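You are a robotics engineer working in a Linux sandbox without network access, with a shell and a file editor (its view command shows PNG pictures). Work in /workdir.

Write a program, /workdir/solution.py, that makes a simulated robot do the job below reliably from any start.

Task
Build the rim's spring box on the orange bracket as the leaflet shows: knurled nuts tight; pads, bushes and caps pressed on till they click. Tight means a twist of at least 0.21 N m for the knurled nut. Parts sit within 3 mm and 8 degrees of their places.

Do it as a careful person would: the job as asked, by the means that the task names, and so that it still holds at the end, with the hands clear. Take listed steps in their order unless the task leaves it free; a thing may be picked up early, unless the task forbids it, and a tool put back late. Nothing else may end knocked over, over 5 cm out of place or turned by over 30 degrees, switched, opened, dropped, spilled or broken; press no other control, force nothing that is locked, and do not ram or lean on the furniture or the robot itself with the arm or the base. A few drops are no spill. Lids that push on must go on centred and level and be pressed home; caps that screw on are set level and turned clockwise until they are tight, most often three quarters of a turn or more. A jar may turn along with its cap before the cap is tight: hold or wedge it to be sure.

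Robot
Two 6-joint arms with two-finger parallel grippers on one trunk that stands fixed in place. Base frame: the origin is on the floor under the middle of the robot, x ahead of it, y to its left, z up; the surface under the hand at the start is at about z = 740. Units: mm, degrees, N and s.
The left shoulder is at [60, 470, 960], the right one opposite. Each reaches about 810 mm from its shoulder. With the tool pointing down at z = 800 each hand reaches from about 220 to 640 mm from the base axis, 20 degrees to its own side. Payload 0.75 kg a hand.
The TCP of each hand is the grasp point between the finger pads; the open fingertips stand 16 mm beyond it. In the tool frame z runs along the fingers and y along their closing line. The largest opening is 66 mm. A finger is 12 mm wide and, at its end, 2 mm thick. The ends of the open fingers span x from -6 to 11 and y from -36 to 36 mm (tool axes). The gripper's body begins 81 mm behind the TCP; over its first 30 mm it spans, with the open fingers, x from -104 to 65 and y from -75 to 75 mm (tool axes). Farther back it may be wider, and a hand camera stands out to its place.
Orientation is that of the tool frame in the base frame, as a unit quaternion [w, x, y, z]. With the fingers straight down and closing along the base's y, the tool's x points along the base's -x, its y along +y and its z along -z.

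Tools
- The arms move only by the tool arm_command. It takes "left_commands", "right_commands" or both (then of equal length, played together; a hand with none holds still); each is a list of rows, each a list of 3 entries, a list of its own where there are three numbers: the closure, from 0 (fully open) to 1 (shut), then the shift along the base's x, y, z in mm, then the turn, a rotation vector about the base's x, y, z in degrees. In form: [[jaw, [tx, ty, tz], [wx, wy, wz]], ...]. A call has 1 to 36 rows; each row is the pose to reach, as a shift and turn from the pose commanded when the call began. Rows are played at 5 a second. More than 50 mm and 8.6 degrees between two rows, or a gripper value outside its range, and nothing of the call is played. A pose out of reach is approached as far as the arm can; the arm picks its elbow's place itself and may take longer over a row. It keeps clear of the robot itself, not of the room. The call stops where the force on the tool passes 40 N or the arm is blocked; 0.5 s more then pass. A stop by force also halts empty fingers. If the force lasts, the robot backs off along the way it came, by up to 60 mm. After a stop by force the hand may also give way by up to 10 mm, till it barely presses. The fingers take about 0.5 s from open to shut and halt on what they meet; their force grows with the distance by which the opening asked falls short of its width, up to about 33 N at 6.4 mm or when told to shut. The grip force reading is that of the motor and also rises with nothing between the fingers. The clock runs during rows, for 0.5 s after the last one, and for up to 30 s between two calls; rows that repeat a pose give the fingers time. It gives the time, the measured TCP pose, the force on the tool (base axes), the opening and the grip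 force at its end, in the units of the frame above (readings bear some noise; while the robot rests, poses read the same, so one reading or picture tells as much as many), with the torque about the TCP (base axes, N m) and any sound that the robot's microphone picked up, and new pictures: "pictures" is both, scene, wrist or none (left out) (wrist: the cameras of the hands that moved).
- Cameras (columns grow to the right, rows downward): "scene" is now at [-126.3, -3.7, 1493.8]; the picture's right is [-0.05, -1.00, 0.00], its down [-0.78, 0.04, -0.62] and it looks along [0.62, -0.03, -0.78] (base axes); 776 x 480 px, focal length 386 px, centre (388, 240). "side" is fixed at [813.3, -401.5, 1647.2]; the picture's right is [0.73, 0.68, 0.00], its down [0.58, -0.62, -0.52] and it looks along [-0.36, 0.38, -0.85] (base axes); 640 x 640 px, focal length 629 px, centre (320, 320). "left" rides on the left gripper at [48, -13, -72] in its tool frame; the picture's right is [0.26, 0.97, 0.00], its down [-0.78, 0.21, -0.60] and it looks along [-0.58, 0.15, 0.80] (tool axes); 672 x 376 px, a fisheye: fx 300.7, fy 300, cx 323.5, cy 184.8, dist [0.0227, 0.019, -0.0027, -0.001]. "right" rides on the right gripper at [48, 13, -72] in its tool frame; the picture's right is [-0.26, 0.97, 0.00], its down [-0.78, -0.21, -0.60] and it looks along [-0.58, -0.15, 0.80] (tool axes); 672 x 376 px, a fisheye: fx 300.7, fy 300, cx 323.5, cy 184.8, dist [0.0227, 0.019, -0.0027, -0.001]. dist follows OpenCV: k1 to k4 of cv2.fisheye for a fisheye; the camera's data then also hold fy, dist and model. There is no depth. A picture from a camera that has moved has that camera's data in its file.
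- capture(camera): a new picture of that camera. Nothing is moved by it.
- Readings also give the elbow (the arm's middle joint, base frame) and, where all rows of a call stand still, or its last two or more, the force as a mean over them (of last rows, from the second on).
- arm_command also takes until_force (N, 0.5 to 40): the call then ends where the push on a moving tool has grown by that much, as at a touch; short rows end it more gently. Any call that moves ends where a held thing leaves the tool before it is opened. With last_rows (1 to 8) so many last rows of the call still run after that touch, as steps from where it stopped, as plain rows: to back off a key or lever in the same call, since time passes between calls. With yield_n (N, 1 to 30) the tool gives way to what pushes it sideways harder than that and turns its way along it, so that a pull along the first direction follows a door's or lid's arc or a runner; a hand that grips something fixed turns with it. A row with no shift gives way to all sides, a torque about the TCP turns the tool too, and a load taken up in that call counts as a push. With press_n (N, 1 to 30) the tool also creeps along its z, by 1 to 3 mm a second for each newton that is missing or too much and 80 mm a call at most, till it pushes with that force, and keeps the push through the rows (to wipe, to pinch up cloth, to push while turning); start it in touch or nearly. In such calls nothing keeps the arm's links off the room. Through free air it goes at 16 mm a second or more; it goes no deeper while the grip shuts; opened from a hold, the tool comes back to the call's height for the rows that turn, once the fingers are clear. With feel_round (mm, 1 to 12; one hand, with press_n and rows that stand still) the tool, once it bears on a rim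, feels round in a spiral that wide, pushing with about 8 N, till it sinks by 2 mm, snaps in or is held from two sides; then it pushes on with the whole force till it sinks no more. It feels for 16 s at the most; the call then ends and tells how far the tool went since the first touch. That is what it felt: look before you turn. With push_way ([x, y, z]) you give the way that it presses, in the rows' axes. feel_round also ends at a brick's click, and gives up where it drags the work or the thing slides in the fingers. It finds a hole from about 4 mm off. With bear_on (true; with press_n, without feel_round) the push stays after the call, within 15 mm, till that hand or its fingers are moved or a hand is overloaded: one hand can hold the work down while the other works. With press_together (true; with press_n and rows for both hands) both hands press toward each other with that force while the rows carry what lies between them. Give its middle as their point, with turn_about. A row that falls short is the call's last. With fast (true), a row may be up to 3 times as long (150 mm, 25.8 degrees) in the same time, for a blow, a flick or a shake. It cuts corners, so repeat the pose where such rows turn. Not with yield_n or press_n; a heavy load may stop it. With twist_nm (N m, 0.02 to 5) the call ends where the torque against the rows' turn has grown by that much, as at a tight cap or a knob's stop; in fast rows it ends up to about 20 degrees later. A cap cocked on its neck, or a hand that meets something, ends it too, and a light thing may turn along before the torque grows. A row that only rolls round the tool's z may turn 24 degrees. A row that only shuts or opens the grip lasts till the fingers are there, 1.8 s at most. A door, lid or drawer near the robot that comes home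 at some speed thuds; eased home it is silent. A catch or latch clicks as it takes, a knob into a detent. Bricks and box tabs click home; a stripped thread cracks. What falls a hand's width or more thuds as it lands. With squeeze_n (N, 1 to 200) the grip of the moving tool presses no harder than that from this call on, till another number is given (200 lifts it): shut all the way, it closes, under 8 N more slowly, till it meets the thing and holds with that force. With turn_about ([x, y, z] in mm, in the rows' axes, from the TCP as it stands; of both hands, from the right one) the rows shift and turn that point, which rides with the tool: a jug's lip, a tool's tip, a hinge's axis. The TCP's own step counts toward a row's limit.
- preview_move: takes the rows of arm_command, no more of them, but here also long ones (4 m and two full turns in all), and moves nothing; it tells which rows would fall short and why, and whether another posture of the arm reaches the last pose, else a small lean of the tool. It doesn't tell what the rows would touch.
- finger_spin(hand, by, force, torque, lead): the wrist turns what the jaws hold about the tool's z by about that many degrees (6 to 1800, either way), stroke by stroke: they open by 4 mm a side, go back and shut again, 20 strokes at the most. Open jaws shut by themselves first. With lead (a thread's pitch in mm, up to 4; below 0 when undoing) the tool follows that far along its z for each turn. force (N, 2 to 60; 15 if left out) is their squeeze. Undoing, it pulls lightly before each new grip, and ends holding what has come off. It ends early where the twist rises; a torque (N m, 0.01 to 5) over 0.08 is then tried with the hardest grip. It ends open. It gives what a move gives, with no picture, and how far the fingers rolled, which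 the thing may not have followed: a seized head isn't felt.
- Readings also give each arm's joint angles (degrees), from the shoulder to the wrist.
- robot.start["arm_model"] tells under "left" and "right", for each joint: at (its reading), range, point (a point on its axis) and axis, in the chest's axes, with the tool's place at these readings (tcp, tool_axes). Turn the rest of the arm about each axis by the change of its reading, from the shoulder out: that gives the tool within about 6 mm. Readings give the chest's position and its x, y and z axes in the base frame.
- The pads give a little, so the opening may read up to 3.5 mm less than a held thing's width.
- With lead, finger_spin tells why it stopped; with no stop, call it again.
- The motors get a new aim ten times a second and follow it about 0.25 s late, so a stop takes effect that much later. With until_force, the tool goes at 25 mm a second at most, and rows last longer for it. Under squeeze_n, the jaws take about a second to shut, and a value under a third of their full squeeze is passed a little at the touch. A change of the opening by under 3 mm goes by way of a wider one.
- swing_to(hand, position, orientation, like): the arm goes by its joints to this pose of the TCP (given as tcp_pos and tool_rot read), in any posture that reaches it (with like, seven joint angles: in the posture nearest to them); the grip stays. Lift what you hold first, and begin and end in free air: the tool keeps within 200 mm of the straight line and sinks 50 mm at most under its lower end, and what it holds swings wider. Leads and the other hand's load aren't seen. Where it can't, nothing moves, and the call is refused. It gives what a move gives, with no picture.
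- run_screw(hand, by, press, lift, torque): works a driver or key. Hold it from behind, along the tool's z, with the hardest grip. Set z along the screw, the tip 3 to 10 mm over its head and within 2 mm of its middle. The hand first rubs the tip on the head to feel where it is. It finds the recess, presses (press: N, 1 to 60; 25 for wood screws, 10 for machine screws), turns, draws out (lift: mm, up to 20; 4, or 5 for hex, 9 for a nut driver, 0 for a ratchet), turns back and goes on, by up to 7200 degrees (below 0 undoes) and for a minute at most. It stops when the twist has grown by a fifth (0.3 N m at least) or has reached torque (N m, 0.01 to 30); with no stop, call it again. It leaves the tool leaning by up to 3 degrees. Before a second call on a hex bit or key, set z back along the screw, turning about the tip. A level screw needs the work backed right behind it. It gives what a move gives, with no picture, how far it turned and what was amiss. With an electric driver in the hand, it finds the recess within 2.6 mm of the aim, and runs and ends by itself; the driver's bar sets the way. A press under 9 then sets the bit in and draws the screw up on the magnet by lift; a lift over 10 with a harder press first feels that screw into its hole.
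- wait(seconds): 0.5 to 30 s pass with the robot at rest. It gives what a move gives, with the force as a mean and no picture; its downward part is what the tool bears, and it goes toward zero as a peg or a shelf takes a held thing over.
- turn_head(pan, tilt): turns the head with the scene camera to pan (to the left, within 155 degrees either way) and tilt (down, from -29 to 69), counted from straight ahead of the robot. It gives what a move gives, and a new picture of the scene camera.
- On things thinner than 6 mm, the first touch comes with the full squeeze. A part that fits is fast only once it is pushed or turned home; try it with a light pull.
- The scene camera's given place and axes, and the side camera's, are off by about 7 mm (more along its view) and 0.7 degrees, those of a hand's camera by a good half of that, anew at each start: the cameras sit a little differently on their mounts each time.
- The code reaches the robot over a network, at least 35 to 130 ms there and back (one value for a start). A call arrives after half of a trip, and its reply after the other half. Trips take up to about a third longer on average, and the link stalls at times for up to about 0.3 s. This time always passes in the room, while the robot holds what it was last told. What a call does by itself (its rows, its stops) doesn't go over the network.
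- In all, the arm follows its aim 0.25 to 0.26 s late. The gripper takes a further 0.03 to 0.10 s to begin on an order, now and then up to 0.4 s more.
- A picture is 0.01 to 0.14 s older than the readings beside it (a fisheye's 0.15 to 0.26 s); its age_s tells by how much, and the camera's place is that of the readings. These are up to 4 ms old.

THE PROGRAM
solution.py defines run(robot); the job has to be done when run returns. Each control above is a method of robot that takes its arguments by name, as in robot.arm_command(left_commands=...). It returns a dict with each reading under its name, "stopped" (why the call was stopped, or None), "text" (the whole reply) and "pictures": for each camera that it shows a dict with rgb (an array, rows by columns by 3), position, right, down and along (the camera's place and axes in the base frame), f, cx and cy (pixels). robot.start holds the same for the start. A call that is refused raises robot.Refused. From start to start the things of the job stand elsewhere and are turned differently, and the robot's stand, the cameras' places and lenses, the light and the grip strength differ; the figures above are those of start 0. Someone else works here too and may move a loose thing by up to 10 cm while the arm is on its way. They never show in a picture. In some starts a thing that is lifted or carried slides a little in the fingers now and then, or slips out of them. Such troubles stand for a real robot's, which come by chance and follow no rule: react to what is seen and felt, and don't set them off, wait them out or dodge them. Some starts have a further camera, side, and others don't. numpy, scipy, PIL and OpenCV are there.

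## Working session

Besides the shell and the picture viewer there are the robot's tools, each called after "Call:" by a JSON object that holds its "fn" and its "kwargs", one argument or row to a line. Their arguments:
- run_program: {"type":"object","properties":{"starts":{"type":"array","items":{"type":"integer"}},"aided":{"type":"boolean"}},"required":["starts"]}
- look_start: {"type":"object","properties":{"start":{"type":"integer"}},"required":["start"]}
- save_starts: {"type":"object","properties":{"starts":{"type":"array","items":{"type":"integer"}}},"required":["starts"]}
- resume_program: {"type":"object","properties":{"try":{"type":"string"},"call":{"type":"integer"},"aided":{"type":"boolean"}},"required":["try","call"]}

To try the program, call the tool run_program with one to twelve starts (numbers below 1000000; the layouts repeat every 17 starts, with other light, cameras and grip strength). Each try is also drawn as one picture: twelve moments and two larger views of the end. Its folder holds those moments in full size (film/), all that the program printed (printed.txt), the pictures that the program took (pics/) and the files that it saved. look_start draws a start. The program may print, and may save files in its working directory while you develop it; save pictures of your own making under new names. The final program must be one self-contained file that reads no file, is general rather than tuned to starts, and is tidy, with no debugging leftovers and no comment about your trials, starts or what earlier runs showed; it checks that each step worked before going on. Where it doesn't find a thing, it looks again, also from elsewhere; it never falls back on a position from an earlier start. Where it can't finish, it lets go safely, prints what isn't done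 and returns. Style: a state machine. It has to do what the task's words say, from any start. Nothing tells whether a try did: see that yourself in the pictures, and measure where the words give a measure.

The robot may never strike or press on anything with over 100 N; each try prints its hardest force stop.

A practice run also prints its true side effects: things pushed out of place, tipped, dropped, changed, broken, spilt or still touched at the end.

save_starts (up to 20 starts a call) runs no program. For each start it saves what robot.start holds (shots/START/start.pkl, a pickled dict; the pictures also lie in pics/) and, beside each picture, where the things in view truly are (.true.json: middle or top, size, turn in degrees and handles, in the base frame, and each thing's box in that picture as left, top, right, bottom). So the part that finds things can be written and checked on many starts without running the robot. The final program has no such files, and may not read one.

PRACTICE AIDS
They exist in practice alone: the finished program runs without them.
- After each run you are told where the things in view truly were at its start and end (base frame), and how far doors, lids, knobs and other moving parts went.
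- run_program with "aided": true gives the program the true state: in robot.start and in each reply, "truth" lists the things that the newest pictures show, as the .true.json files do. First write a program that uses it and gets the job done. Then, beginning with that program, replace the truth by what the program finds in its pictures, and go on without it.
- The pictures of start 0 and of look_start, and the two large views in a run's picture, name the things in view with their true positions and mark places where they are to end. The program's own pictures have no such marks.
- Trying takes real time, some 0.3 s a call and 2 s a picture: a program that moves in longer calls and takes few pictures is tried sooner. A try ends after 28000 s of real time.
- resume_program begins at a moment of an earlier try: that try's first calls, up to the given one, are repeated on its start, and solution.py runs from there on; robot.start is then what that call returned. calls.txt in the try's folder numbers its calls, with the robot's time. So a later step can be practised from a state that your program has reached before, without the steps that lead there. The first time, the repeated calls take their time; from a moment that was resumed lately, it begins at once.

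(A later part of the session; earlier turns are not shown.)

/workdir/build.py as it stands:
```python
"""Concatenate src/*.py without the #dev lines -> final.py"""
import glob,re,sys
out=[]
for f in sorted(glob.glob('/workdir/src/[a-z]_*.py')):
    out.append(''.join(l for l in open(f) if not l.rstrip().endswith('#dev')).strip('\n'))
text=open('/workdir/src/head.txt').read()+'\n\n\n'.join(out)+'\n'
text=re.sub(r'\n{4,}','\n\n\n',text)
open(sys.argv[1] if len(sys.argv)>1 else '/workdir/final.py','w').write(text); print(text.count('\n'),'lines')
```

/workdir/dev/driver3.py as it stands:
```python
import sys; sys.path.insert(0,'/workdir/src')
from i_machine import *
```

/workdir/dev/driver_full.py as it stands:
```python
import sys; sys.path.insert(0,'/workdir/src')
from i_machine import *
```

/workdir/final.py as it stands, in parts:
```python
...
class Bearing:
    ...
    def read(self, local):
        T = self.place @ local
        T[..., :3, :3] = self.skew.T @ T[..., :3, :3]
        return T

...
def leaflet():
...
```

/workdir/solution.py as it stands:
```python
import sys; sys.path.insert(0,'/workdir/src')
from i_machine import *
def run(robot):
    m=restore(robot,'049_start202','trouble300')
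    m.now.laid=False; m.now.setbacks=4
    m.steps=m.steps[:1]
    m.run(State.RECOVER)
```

```bash
cd /workdir && cat src/h_steps.py src/i_machine.py
```

```text
from g_job import *  #dev

# ----------------------------------------------------------------------------
# The leaflet's steps
# ----------------------------------------------------------------------------

# Where the bracket is worked on (x, y, heading): within the left hand's upright reach, then within both hands'.
LEFT_SPOT = (300.0, 43.0, 0.0)
WORK_SPOT = (312.0, -13.0, 0.0)
# The least x, by the right hand's readings, at which it can work at the hinge.
NEAREST_HINGE = 255.0
PIN_SEAT = frame((HINGE[0], -66.0, 31.3), TO_LEFT)
# The least twist to be read at a tight nut, with room for the wrist's own friction, and the twist that is aimed at.
TIGHT_NM, AMPLE_NM = 0.25, 0.33


class Step:
    """A part that is let down over a stud.

    seat is its place on the bracket, and leeway by how much it may seem to stand off it. The hand
    aims at entry, which may be some mm short of the seat. rise is how far along its axis the part
    stands from entry as it enters, with the point nose mm from its origin, and bite how much farther
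    it has surely entered. The hand lines it up anew patience times before it feels for the entry.
    Where the part hides the bracket, the open hand first has a look from the rehearsal pose. After
    so many tries in one hold, the part is laid down and taken anew.
    """

    spot, short, nose, bite, patience, rehearsal, leeway, tries = WORK_SPOT, 0.0, 0.0, 2.5, 0, None, 3.0, 2

    def __init__(self, name, side, seat, rise=None):
        self.name, self.side, self.seat, self.entry = name, side, seat, seat @ frame(self.short * UP)
        self.rise = STUD_TOP - self.entry[2, 3] if rise is None else rise
        self.span = (-3, self.rise + self.short)

    def is_cramped(self, job):
        """Whether the bracket stands so near the robot that its body will be in an arm's way."""
        return False

    def prepare(self, job, hand, part):
        """What has to be done before the part is taken."""
        job.other(hand).park()
        if self.rehearsal is not None:
            job.rehearse(hand, self.rehearsal)

    def lift(self, job, hand):
        hand.move(shifted(hand.pose, 30 * UP), pace=6)

    def steady(self, job):
        """What the other hand has to do while the part is fitted."""

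    def fix(self, job, hand, seat):
        """Bring the part, which has entered, to its seat, and let go of it."""
        job.slide(hand, seat, -2)
        job.let_go(hand, seat)

    def secure(self, job, hand, part):
        """What is left to do once the part has been let go."""

    def is_home(self, job, off):
        """Whether a part that is seen so far off its seat is home."""
        return off * np.sign(self.rise) <= self.leeway

    def needs_taking(self, job, off):
        """Whether a part that stands so far off its seat has to be taken in the fingers again."""
        return off > self.leeway


class RockerStep(Step):
    """The rocker hides the studs from the hand that holds it, so the other hand watches from the side."""

    bite, rehearsal = 5.5, frame((0, 0, STUD_TOP + 10)) @ FIN_HOLDS[0][0]
    lookout = frame((18, -185, 209), pointing(90, 35))

    def __init__(self):
        super().__init__('rocker', 'left', frame(ROCKER_SEAT * UP))

    def post_watcher(self, job):
        job.hands['left'].park()
        job.rehearse(job.hands['right'], self.lookout)

    def is_cramped(self, job):
        self.post_watcher(job)
        return (job.hands['right'].bearings['bracket'].place @ PIN_SEAT)[0, 3] < NEAREST_HINGE

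    def prepare(self, job, hand, part):
        self.post_watcher(job)
        job.rehearse(hand, self.rehearsal)

    def lift(self, job, hand):
        job.tow(hand)


class SnapStep(Step):
    """A part that is pressed on till it clicks."""

    def __init__(self, name, side, seat, rise, spot=WORK_SPOT):
        super().__init__(name, side, seat, rise)
        self.spot = spot

    def press(self, job, hand, seat):
        """Press a little harder; gives the force."""
        return job.push(hand, seat, self.rise, 5)

    def fix(self, job, hand, seat):
        if not job.link.clicked:
            job.slide(hand, seat, -2)
        for _ in range(10):
            if job.link.clicked or self.press(job, hand, seat) > 30:
                break
        if not job.link.clicked:
            raise Trouble(f'the {self.name} does not click')
        job.let_go(hand, seat)

    def is_home(self, job, off):
        return job.link.clicked and super().is_home(job, off)

    def needs_taking(self, job, off):
        return not job.link.clicked


class LooseStep(Step):
    """A part that is let go just short of its seat, and is got home without being taken again."""

    def fix(self, job, hand, seat):
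        job.slide(hand, seat, 0)
        job.let_go(hand, self.seat)

    def needs_taking(self, job, off):
        return False

    def over_stud(self, job, hand, height, roll, point=TIP):
        """The upright tool's pose with a point of it on the stud's axis, rolled from facing outward."""
        bearing = job.world.bearing(hand, 'bracket')
        roll += outward(hand.side, carry(bearing.place, self.seat[:3, 3])) - heading(bearing.place)
        return bearing.read(tool_at((*self.seat[:2, 3], height), pointing(roll), point))


class StackStep(LooseStep):
    """A part of the spring's stack, which is shaken down by pinching if it stands high."""

    short, pinches = 5.0, 0

    def pinch(self, job, hand):
        """Pinch the spring crosswise, with the keeper if that is on, so that each drops into the part below."""
        self.pinches += 1
        hand.opening = 42
        for roll in ((-90, 0) if self.pinches % 2 else (45, -45)):
            tool = self.over_stud(job, hand, 65, roll)
            hand.move(shifted(tool, 14 * UP), tool, pace=6)
            hand.settle(tool, 1.2, 1.5)
            hand.jaws(0, rows=5, squeeze_n=30)
            log('pinch gap', hand.gap, job.world.bearing(hand, 'bracket').local(hand.pose)[:3, 3])  #dev
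            hand.jaws(42, squeeze_n=200)
        hand.rise(8)

    def secure(self, job, hand, part):
        if part.pose[2, 3] > self.seat[2, 3] + self.leeway:
            self.pinch(job, hand)


class SpringStep(StackStep):
    short = 0.0

    def fix(self, job, hand, seat):
        """The spring has much play on its stud, so it is lined up once more over the rim of its cup."""
        for _ in range(2):
            job.slide(hand, seat, CUP_RIM + 10)
            job.line_up(hand, seat, CUP_RIM, 0.0)
            hand.dip(job.off_seat(hand, seat)[2, 3] - 1, hand.load.pose[:3, 3])
            log('NEST dip', job.off_seat(hand, seat)[:3, 3], hand.reading('force'))  #dev
            if job.off_seat(hand, seat)[2, 3] < CUP_RIM - 2:
                break
        job.let_go(hand, self.seat, room=12)


class KeeperStep(StackStep):
    short, leeway = 4.0, 2.4

    def secure(self, job, hand, part):
        self.pinch(job, hand)


class WasherStep(StackStep):
    bite, patience = 3.5, 2


class NutStep(LooseStep):
    short, leeway = 9.0, 5.0

    def grip(self, job, hand):
        """Roll the open hand back and shut it on the nut."""
        job.look(hand, 'bracket', 8)
        hand.roll(-155)
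        bearing, point = job.world.bearing(hand, 'bracket'), TIP_ON_AXIS + (1.6, 0, 0)
        level = pointing(heading(bearing.local(hand.pose)) + 180)
        hand.settle(bearing.read(tool_at(self.seat[:3, 3] + 4.5 * UP, level, point)), 1.1, 2.5, point)
        hand.jaws(0, rows=5, squeeze_n=200)
        log('nut gap', hand.gap, carry(bearing.local(hand.pose), point))  #dev
        if hand.gap < 22:
            raise Missing('the nut is not on its stud')

    def stroke(self, job, hand, starting):
        """Turn the nut by one stroke, pressing it on if it has yet to take; gives whether it has stopped."""
        self.grip(job, hand)
        for _ in range(3 * starting):
            if hand.push(-UP, 4) > 5:
                break
        stopped = hand.roll(115, 10, twist_nm=0.17)
        if starting and not stopped:
            hand.relax()
        return bool(stopped)

    def tighten(self, hand):
        """Turn on by small steps till the twist is ample or the fingers slip; gives the highest twist."""
        torques, peak = [0.0], 0.0
        while len(torques) < 11 and peak < AMPLE_NM and torques[-1] > peak - 0.06:
            hand.roll(hand.command[5] + (4.0 if torques[-1] < 0.15 else 2.0))
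            torques.append(-hand.pose[:3, 2] @ hand.reading('torque'))
            peak = max(peak, np.mean(torques[-2:]), torques[-1] - 0.03)
        log('TORQUE', np.round(torques, 2).tolist(), round(peak, 3), truth('nut'))  #dev
        return peak

    def secure(self, job, hand, part):
        """Run the nut down its thread and tighten it."""
        hand.rise()
        hand.opening = 44
        hand.true_up()
        hand.travel(self.over_stud(job, hand, STUD_TOP + 12, 0, TIP_ON_AXIS))
        slips = 0
        for count in range(18):
            twist = self.tighten(hand) if self.stroke(job, hand, count < 2) else 0.0
            hand.jaws(44)
            slips += twist > 0.15
            if twist >= TIGHT_NM:
                return
            if slips == 4:
                return job.doubts.append(f'the fingers slip on a nut at {twist:.2f} N m')
        raise Trouble('the nut does not come to its seat')


class PinPusher:
    """The right hand, as it pushes the pin's head against its lug with its fingertips."""

    opening = 7.0

    def __init__(self, job):
        self.job, self.hand, self.pin = job, job.hands['right'], job.world.part('pin')
        self.bearing = job.world.bearing(self.hand, 'bracket')

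    def behind(self, off):
        """The tool's pose with the fingertips so far along the pin's axis from the seated head."""
        return tool_at(carry(PIN_SEAT, (0, 1.5, off)), pointing(90, 25), TIP_CORNER)

    def tips(self):
        """Where the fingertips are, from the middle of the seated head."""
        return carry(inv(PIN_SEAT) @ self.bearing.local(self.hand.pose), TIP_CORNER)

    def glance(self):
        """Follow the bracket, in as far as it shows past the shut fingers."""
        if self.tips()[2] > -60:
            self.job.world.sight(self.hand, 'bracket', self.hand.photograph(), 8)

    def come_behind(self):
        off = (inv(PIN_SEAT) @ self.pin.pose)[2, 3]
        self.job.rehearse(self.hand, shifted(self.behind(off - 15), 18 * UP))
        seen = self.job.inspect(self.hand, self.pin, PIN_SEAT, (-90, 3))
        off = min(off, seen or 0)
        start = self.bearing.read(self.behind((min(off, -76) if off < -20 else off) - 12))
        self.hand.move(shifted(start, 20 * UP))
        self.hand.jaws(self.opening)
        self.hand.move(start, pace=5, learn=0.7)
        self.hand.settle(start, 1.5, 2.0, TIP_CORNER)

    def push_home(self):
        """Push till the head stops, and stay there."""
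        for _ in range(3):
            if self.hand.gap > self.opening + 3 or length(self.tips()) > 20:
                self.come_behind()
            self.glance()
            while self.tips()[2] < -1.2 and length(self.tips()[:2]) < 9:
                before = self.tips()[2]
                self.hand.move(self.bearing.read(self.behind(min(before + 18, 1.0))), pace=4, learn=0)
                self.glance()
                log('push pin', self.tips(), self.hand.reading('force'), truth('pin'))  #dev
                if self.tips()[2] - before < min(-0.4 * before, 6):
                    break
            if abs(self.tips()[2]) < 3 and length(self.tips()[:2]) < 10:
                self.pin.pose = PIN_SEAT
                return
            self.pin.pose = PIN_SEAT @ frame(min(self.tips()[2], 0) * UP)
            self.leave()
        raise Trouble('the pin does not go home')

    def leave(self):
        self.hand.relax()
        self.hand.move(self.hand.pose @ frame((6, 0, -22)), pace=6)
        self.hand.jaws(FULL_OPENING)


class PinStep(LooseStep):
    """The pin goes in by its shank as far as the fingers can follow, and is pushed the rest of the way."""

    nose, patience, rehearsal, leeway, tries = 135.5, 2, tool_at((-50, -135, 45), pointing(90, 10)), 3.5, 4

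    def __init__(self):
        super().__init__('pin', 'right', PIN_SEAT, -52)
        self.entry, self.span = frame((HINGE[0], -137.5, HINGE[2]), TO_LEFT), (-90, 3)

    def fix(self, job, hand, seat):
        job.slide(hand, seat, 0)
        for _ in range(4):
            job.view(hand, 4, 2)
            off = job.off_seat(hand, seat)[2, 3]
            log('pin in', job.off_seat(hand, seat)[:3, 3])  #dev
            if off > -9:
                job.let_go(hand, seat @ frame(off * UP))
                return hand.rise(25)
            job.feed(hand, seat, min(off + 18, 0), learn=0.6)
        raise Trouble('the pin sticks in its hole')

    def secure(self, job, hand, part):
        pusher = PinPusher(job)
        pusher.push_home()
        pusher.leave()


class PinCapStep(SnapStep):
    """The right hand passes the cap over by way of the table, and backs the pin while the left one presses."""

    bite, patience, rehearsal, leeway = 4.0, 3, tool_at((-50, 90, 45), pointing(-90, 28)), 4.0

    def __init__(self):
        super().__init__('pin cap', 'left', frame((HINGE[0], 59.0, 31.0), TO_LEFT), 9)
        self.entry = shifted(self.seat, 0.9 * UP)

    def prepare(self, job, hand, part):
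        world, right = job.world, job.other(hand)
        if part.site == 'rack' and not part.strayed:
            hand.park()
            job.get_bearing(right, 'rack', part.pose[:3, 3])
            hold, part.pose, _ = choose_hold(world, right, part, CAP_END_HOLDS)
            job.pick(right, part, hold)
            right.rise(20)
            job.lay_down(right, [world.seen_from('table', 'bracket') @ frame((135, -10, 9), rot(z=30) @ TO_LEFT)])
        self.steady(job)
        job.rehearse(hand, self.rehearsal)

    def steady(self, job):
        PinPusher(job).push_home()

    def press(self, job, hand, seat):
        job.other(hand).push(job.axis(hand, seat), 4, TIP_CORNER)
        return super().press(job, hand, seat)

    def secure(self, job, hand, part):
        job.other(hand).relax()
        hand.rise(25)
        self.steady(job)
        PinPusher(job).leave()


def leaflet():
    def on(places, height):
        return [frame((x, y, height)) for x, y in places]

    return ([SnapStep('bush', 'left', seat, 4, LEFT_SPOT) for seat in on(CORNER_HOLES, 0)]
            + [SnapStep('pad', 'left', seat, 8, LEFT_SPOT) for seat in on(PEGS, 4)]
            + [RockerStep(), PinStep(), PinCapStep()]
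            + [Step('cup', 'left', seat) for seat in on(STUDS, 24.5)]
            + [SpringStep('spring', 'right', seat) for seat in on(STUDS, 28.5)]
            + [KeeperStep('keeper', 'right', seat) for seat in on(STUDS, 68.5)]
            + [WasherStep('washer', 'right', seat) for seat in on(STUDS, 81.5)]
            + [NutStep('nut', 'right', seat) for seat in on(STUDS, 83.5)]
            + [SnapStep('thread cap', 'right', seat, 10.7) for seat in on(STUDS, 97.3)])
from h_steps import *  #dev
import traceback, time  #dev

# ----------------------------------------------------------------------------
# The state machine
# ----------------------------------------------------------------------------

State = Enum('State', 'START SURVEY NEXT BRING FETCH REGRASP FIT FIX SECURE CHECK RECOVER SEARCH FINISH DONE')
MOST_SETBACKS = 9


class Attempt:
    """How the present step has gone so far."""

    def __init__(self):
        self.part = None
        self.seat = None            # the entry, turned to suit the hand, once the part has been brought there
        self.last_place = None
        self.maybe_seated = self.on_seat = self.searched = self.laid = False
        self.setbacks = self.drags = self.checks = 0


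class Assembly:
    """Works through the leaflet. Each state is a method that gives the next state."""

    def __init__(self, robot):
        self.job = Job(robot)
        self.world = self.job.world
        self.steps = leaflet()
        self.now = Attempt()
        self.spots = {}
        self.calibrated = False

    @property
    def step(self):
        return self.steps[0]

    @property
    def hand(self):
        return self.job.hands[self.step.side]

    def run(self, state=State.START):
        trouble = None
        while state is not State.DONE:
            log('====', state.name, self.steps[0].name if self.steps else '')  #dev
            try:
                state = getattr(self, state.name.lower())()
            except (Trouble, ValueError, LookupError, cv2.error) as error:
                log('TROUBLE', error if isinstance(error, Trouble) else traceback.format_exc())  #dev
                trouble = error
                print(f'Setback in {state.name}: {error}')
                self.now.setbacks += 1
                self.now.maybe_seated &= not (state is State.SECURE and isinstance(error, Missing))
                given_up = self.now.setbacks > MOST_SETBACKS or not self.steps
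                state = State.DONE if state is State.FINISH else State.FINISH if given_up else State.RECOVER
        for doubt in self.job.doubts:
            print('Perhaps not done:', doubt)
        if self.steps:
            print(f'Not done, since {trouble}:', ', '.join(step.name for step in self.steps))
        log('END cpu', round(time.process_time()))  #dev

    def start(self):
        for hand in self.job.hands.values():
            hand.opening = FULL_OPENING
            hand.park()
        for hand in self.job.hands.values():
            hand.calibrate()
        self.calibrated = True
        return State.SURVEY

    def survey(self):
        self.job.survey()
        return State.NEXT

    def next(self):
        """See that the bracket stands where the step is done, and choose the part."""
        ckpt(self, 19 - len(self.steps))  #dev
        if not self.steps:
            return State.FINISH

        spot = self.spots.setdefault(self.step.spot, free_spot(self.world, self.step.spot))

        def astray(place):
            miss = place[:2, 3] - spot[:2]
            if not self.world.part('rocker').fitted:
                return length(miss) > 10 or abs(heading(place)) > 5
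            return length(miss) > 25 or miss @ unit(spot[:2] - SHOULDERS['right'][:2]) > 15 or abs(heading(place)) > 10

        if self.now.drags < 4:
            if any(map(astray, self.job.bracket_places())):
                return State.SURVEY
            if astray(self.world.places['bracket']):
                return State.BRING
            if spot[0] < self.step.spot[0] + 20 and self.step.is_cramped(self.job):
                self.spots[self.step.spot] = spot + (14, 0, 0)
                return State.BRING
        self.now.part = self.now.part or self.world.part(self.step.name)
        return State.FETCH if self.now.part.site else State.SEARCH

    def bring(self):
        self.now.drags += 1
        for hand in self.job.hands.values():
            hand.park()
        self.job.drag(self.spots[self.step.spot])
        return State.SURVEY

    def fetch(self):
        job, step, now, hand, part = self.job, self.step, self.now, self.hand, self.now.part
        now.seat, now.maybe_seated = None, now.on_seat
        step.prepare(job, hand, part)
        job.get_bearing(hand, part.site, carry(part.pose @ part.kind.holds[0][0], TIP))
        hold, pose, cost = choose_hold(self.world, hand, part, part.kind.holds, step.entry, step.rise)
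        log('hold', part.name, 'tool', rotvec((pose @ hold)[:3, :3] @ pointing(0).T), round(cost, 0))  #dev
        if cost > (BEARABLE_COST if part.strayed else 2 * BEARABLE_COST):
            return State.REGRASP
        part.pose = pose
        job.pick(hand, part, hold)
        if now.on_seat:
            now.seat = frame(step.seat[:3, 3], pose[:3, :3])
            return State.FIX
        step.lift(job, hand)
        return State.FIT

    def regrasp(self):
        """Lay a part that cannot be taken to its seat as it lies in a handier place or attitude."""
        job, step, part = self.job, self.step, self.now.part
        self.now.setbacks += 1
        for hand in job.hands.values():
            job.come_clear(hand)
            hand.park()
        if not part.kind.is_round or self.now.setbacks > MOST_SETBACKS:
            raise Trouble(f'the {part.name} is out of reach')

        def onward(pose):
            return choose_hold(self.world, self.hand, Part(part.name, 'table', pose), part.kind.holds, step.entry, step.rise)[2]

        hand, hold, berth, last_hold = plan_regrasp(self.world, list(job.hands.values()), part, onward)
        part.pose = best_approach(self.world, hand, part.site, part, part.pose, hold)[0]
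        job.pick(hand, part, hold)
        hand.rise(30)
        job.lay_down(hand, [berth], last_hold)
        self.now.last_place, self.now.laid = berth[:3, 3], True
        return State.SEARCH

    def fit(self):
        job, step, now = self.job, self.step, self.now
        step.steady(job)
        job.link.clicked, now.maybe_seated = False, True
        now.seat = job.carry_to(self.hand, step.entry, step.rise)
        job.engage(self.hand, now.seat, step.rise, step.nose, step.bite, step.patience)
        return State.FIX

    def fix(self):
        self.step.fix(self.job, self.hand, self.now.seat)
        self.now.on_seat = True
        return State.SECURE

    def secure(self):
        self.step.secure(self.job, self.hand, self.now.part)
        return State.CHECK

    def check(self):
        """Look whether the part sits on its seat, and go on to the next step if it does."""
        step, now = self.step, self.now
        now.checks += 1
        self.hand.rise()
        off = self.job.inspect(self.hand, now.part, step.seat, (-6, 6))
        if off is None and not now.searched:
            raise Missing(f'the {step.name} is not on its seat')
        if off is None or not step.is_home(self.job, off):
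            log('CHECK DOUBTS', step.name, off)  #dev
            if off is not None and now.checks < 6:
                return self.mend(off)
            self.job.doubts.append(f'a {step.name} is not seen to be home')
        now.part.site, now.part.pose, now.part.fitted = 'bracket', step.seat, True
        self.job.link.clicked = False
        self.steps.pop(0)
        self.now = Attempt()
        return State.NEXT

    def mend(self, off):
        """The state in which a part that stands so far off its seat is dealt with."""
        part, self.now.on_seat = self.now.part, True
        part.site, part.pose = 'bracket', self.step.seat @ frame(off * UP)
        return State.FETCH if self.step.needs_taking(self.job, off) else State.SECURE

    def recover(self):
        """After a setback: try again with a part that is still held, else get the hands clear and search."""
        job, step, now, part = self.job, self.step, self.now, self.now.part
        ckpt(self, f'trouble{job.link.calls}')  #dev
        for hand in job.hands.values():
            keep('trouble_' + hand.side, hand.photograph(), []) if not hand.parked else 0  #dev
            hand.relax()
            if hand.load:
                now.last_place = hand.pose[:3, 3] * [1, 1, 0]
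                if not hand.holding:
                    part.site = hand.load = None
                elif job.link.clicked and now.seat is not None:
                    return State.FIX
                else:
                    if now.seat is not None:
                        job.withdraw(hand, now.seat, step.rise)
                    now.on_seat = False
                    if hand is self.hand and (now.setbacks % step.tries or not part.kind.is_round):
                        return State.FIT
                    job.lay_down(hand, berths(self.world, part))
                    now.maybe_seated, now.laid = False, True
        if part and part.site:
            now.last_place = self.world.on_table(part.site, part.pose, part)
        for hand in job.hands.values():
            job.come_clear(hand)
        return State.SEARCH if part else State.SURVEY if self.calibrated else State.START

    def search(self):
        """Find the step's part again: on its seat, if it has been there, or wherever it has got to."""
        job, step, now, hand, part = self.job, self.step, self.now, self.hand, self.now.part
        laid, now.laid = now.laid, False
        if laid and job.confirm(part, part.site, part.pose):
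            return State.NEXT
        if part.site not in (None, 'rocker') and not (now.maybe_seated or part.strayed) and job.still_there(part):
            return State.NEXT
        was_on_seat, now.on_seat, part.site = now.on_seat, False, None
        if now.maybe_seated:
            job.come_over(hand, step.seat)
            now.maybe_seated = now.setbacks < 6
            off = job.inspect(hand, part, step.seat, step.span)
            if off is not None:
                now.maybe_seated = True
                return self.mend(off)
        if part.name == 'rocker':
            part.site, part.pose = 'rocker', frame()
            return State.SURVEY
        if job.hunt(part, now.last_place):
            return State.NEXT
        if now.searched or not was_on_seat:
            now.setbacks += 2
            raise Missing(f'the {part.name} is nowhere to be seen')
        now.searched = now.maybe_seated = True
        job.come_over(hand, step.seat)
        job.look(hand, 'bracket', 30)
        return self.mend(0.0)

    def finish(self):
        """Put down what is still held, and bring the hands clear."""
        for hand in self.job.hands.values():
            hand.relax()
            if hand.holding:
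                if self.now.seat is not None:
                    self.job.withdraw(hand, self.now.seat, self.step.rise)
                self.job.lay_down(hand, berths(self.world, hand.load))
            hand.load = None
            self.job.come_clear(hand)
            hand.park()
        keep('end', self.world.head_picture(0, 48), [])  #dev
        return State.DONE


def run(robot):
    Assembly(robot).run()
```

```bash
cd /workdir && mkdir -p src_051 && cp src/*.py src/head.txt src_051/ && python3 build.py solution.py && grep -n "log(\|keep(\|ckpt\|truth\|#dev\|open(" solution.py; python3 -c "
import solution, pickle, time
print('ok', len(solution.leaflet()))"; cat > dev/ed.py <<'E'
def sub(name,a,b,count=1):
    p='/workdir/src/'+name; s=open(p).read()
    assert s.count(a)>=1, 'not found: '+a[:60]
    assert count!=1 or s.count(a)==1, 'ambiguous: '+a[:60]
    open(p,'w').write(s.replace(a,b))
def block(name,start,end,new):
    p='/workdir/src/'+name; s=open(p).read()
    i=s.index(start); j=s.index(end,i+1)
    open(p,'w').write(s[:i]+new+s[j:])
E
cp dev/driver3.py dev/driver_full.py; ls shots | head -30; ls shots/* | head; df -h /workdir | tail -1; nproc
```

```text
2548 lines
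ok 19
0
1
10
11
12
13
14
15
16
2
3
4
5
6
7
8
9
shots/0:
pics
start.pkl

shots/1:
pics
start.pkl

shots/10:
pics
/dev/vda        252G  4.7G   77G   6% /
2
```

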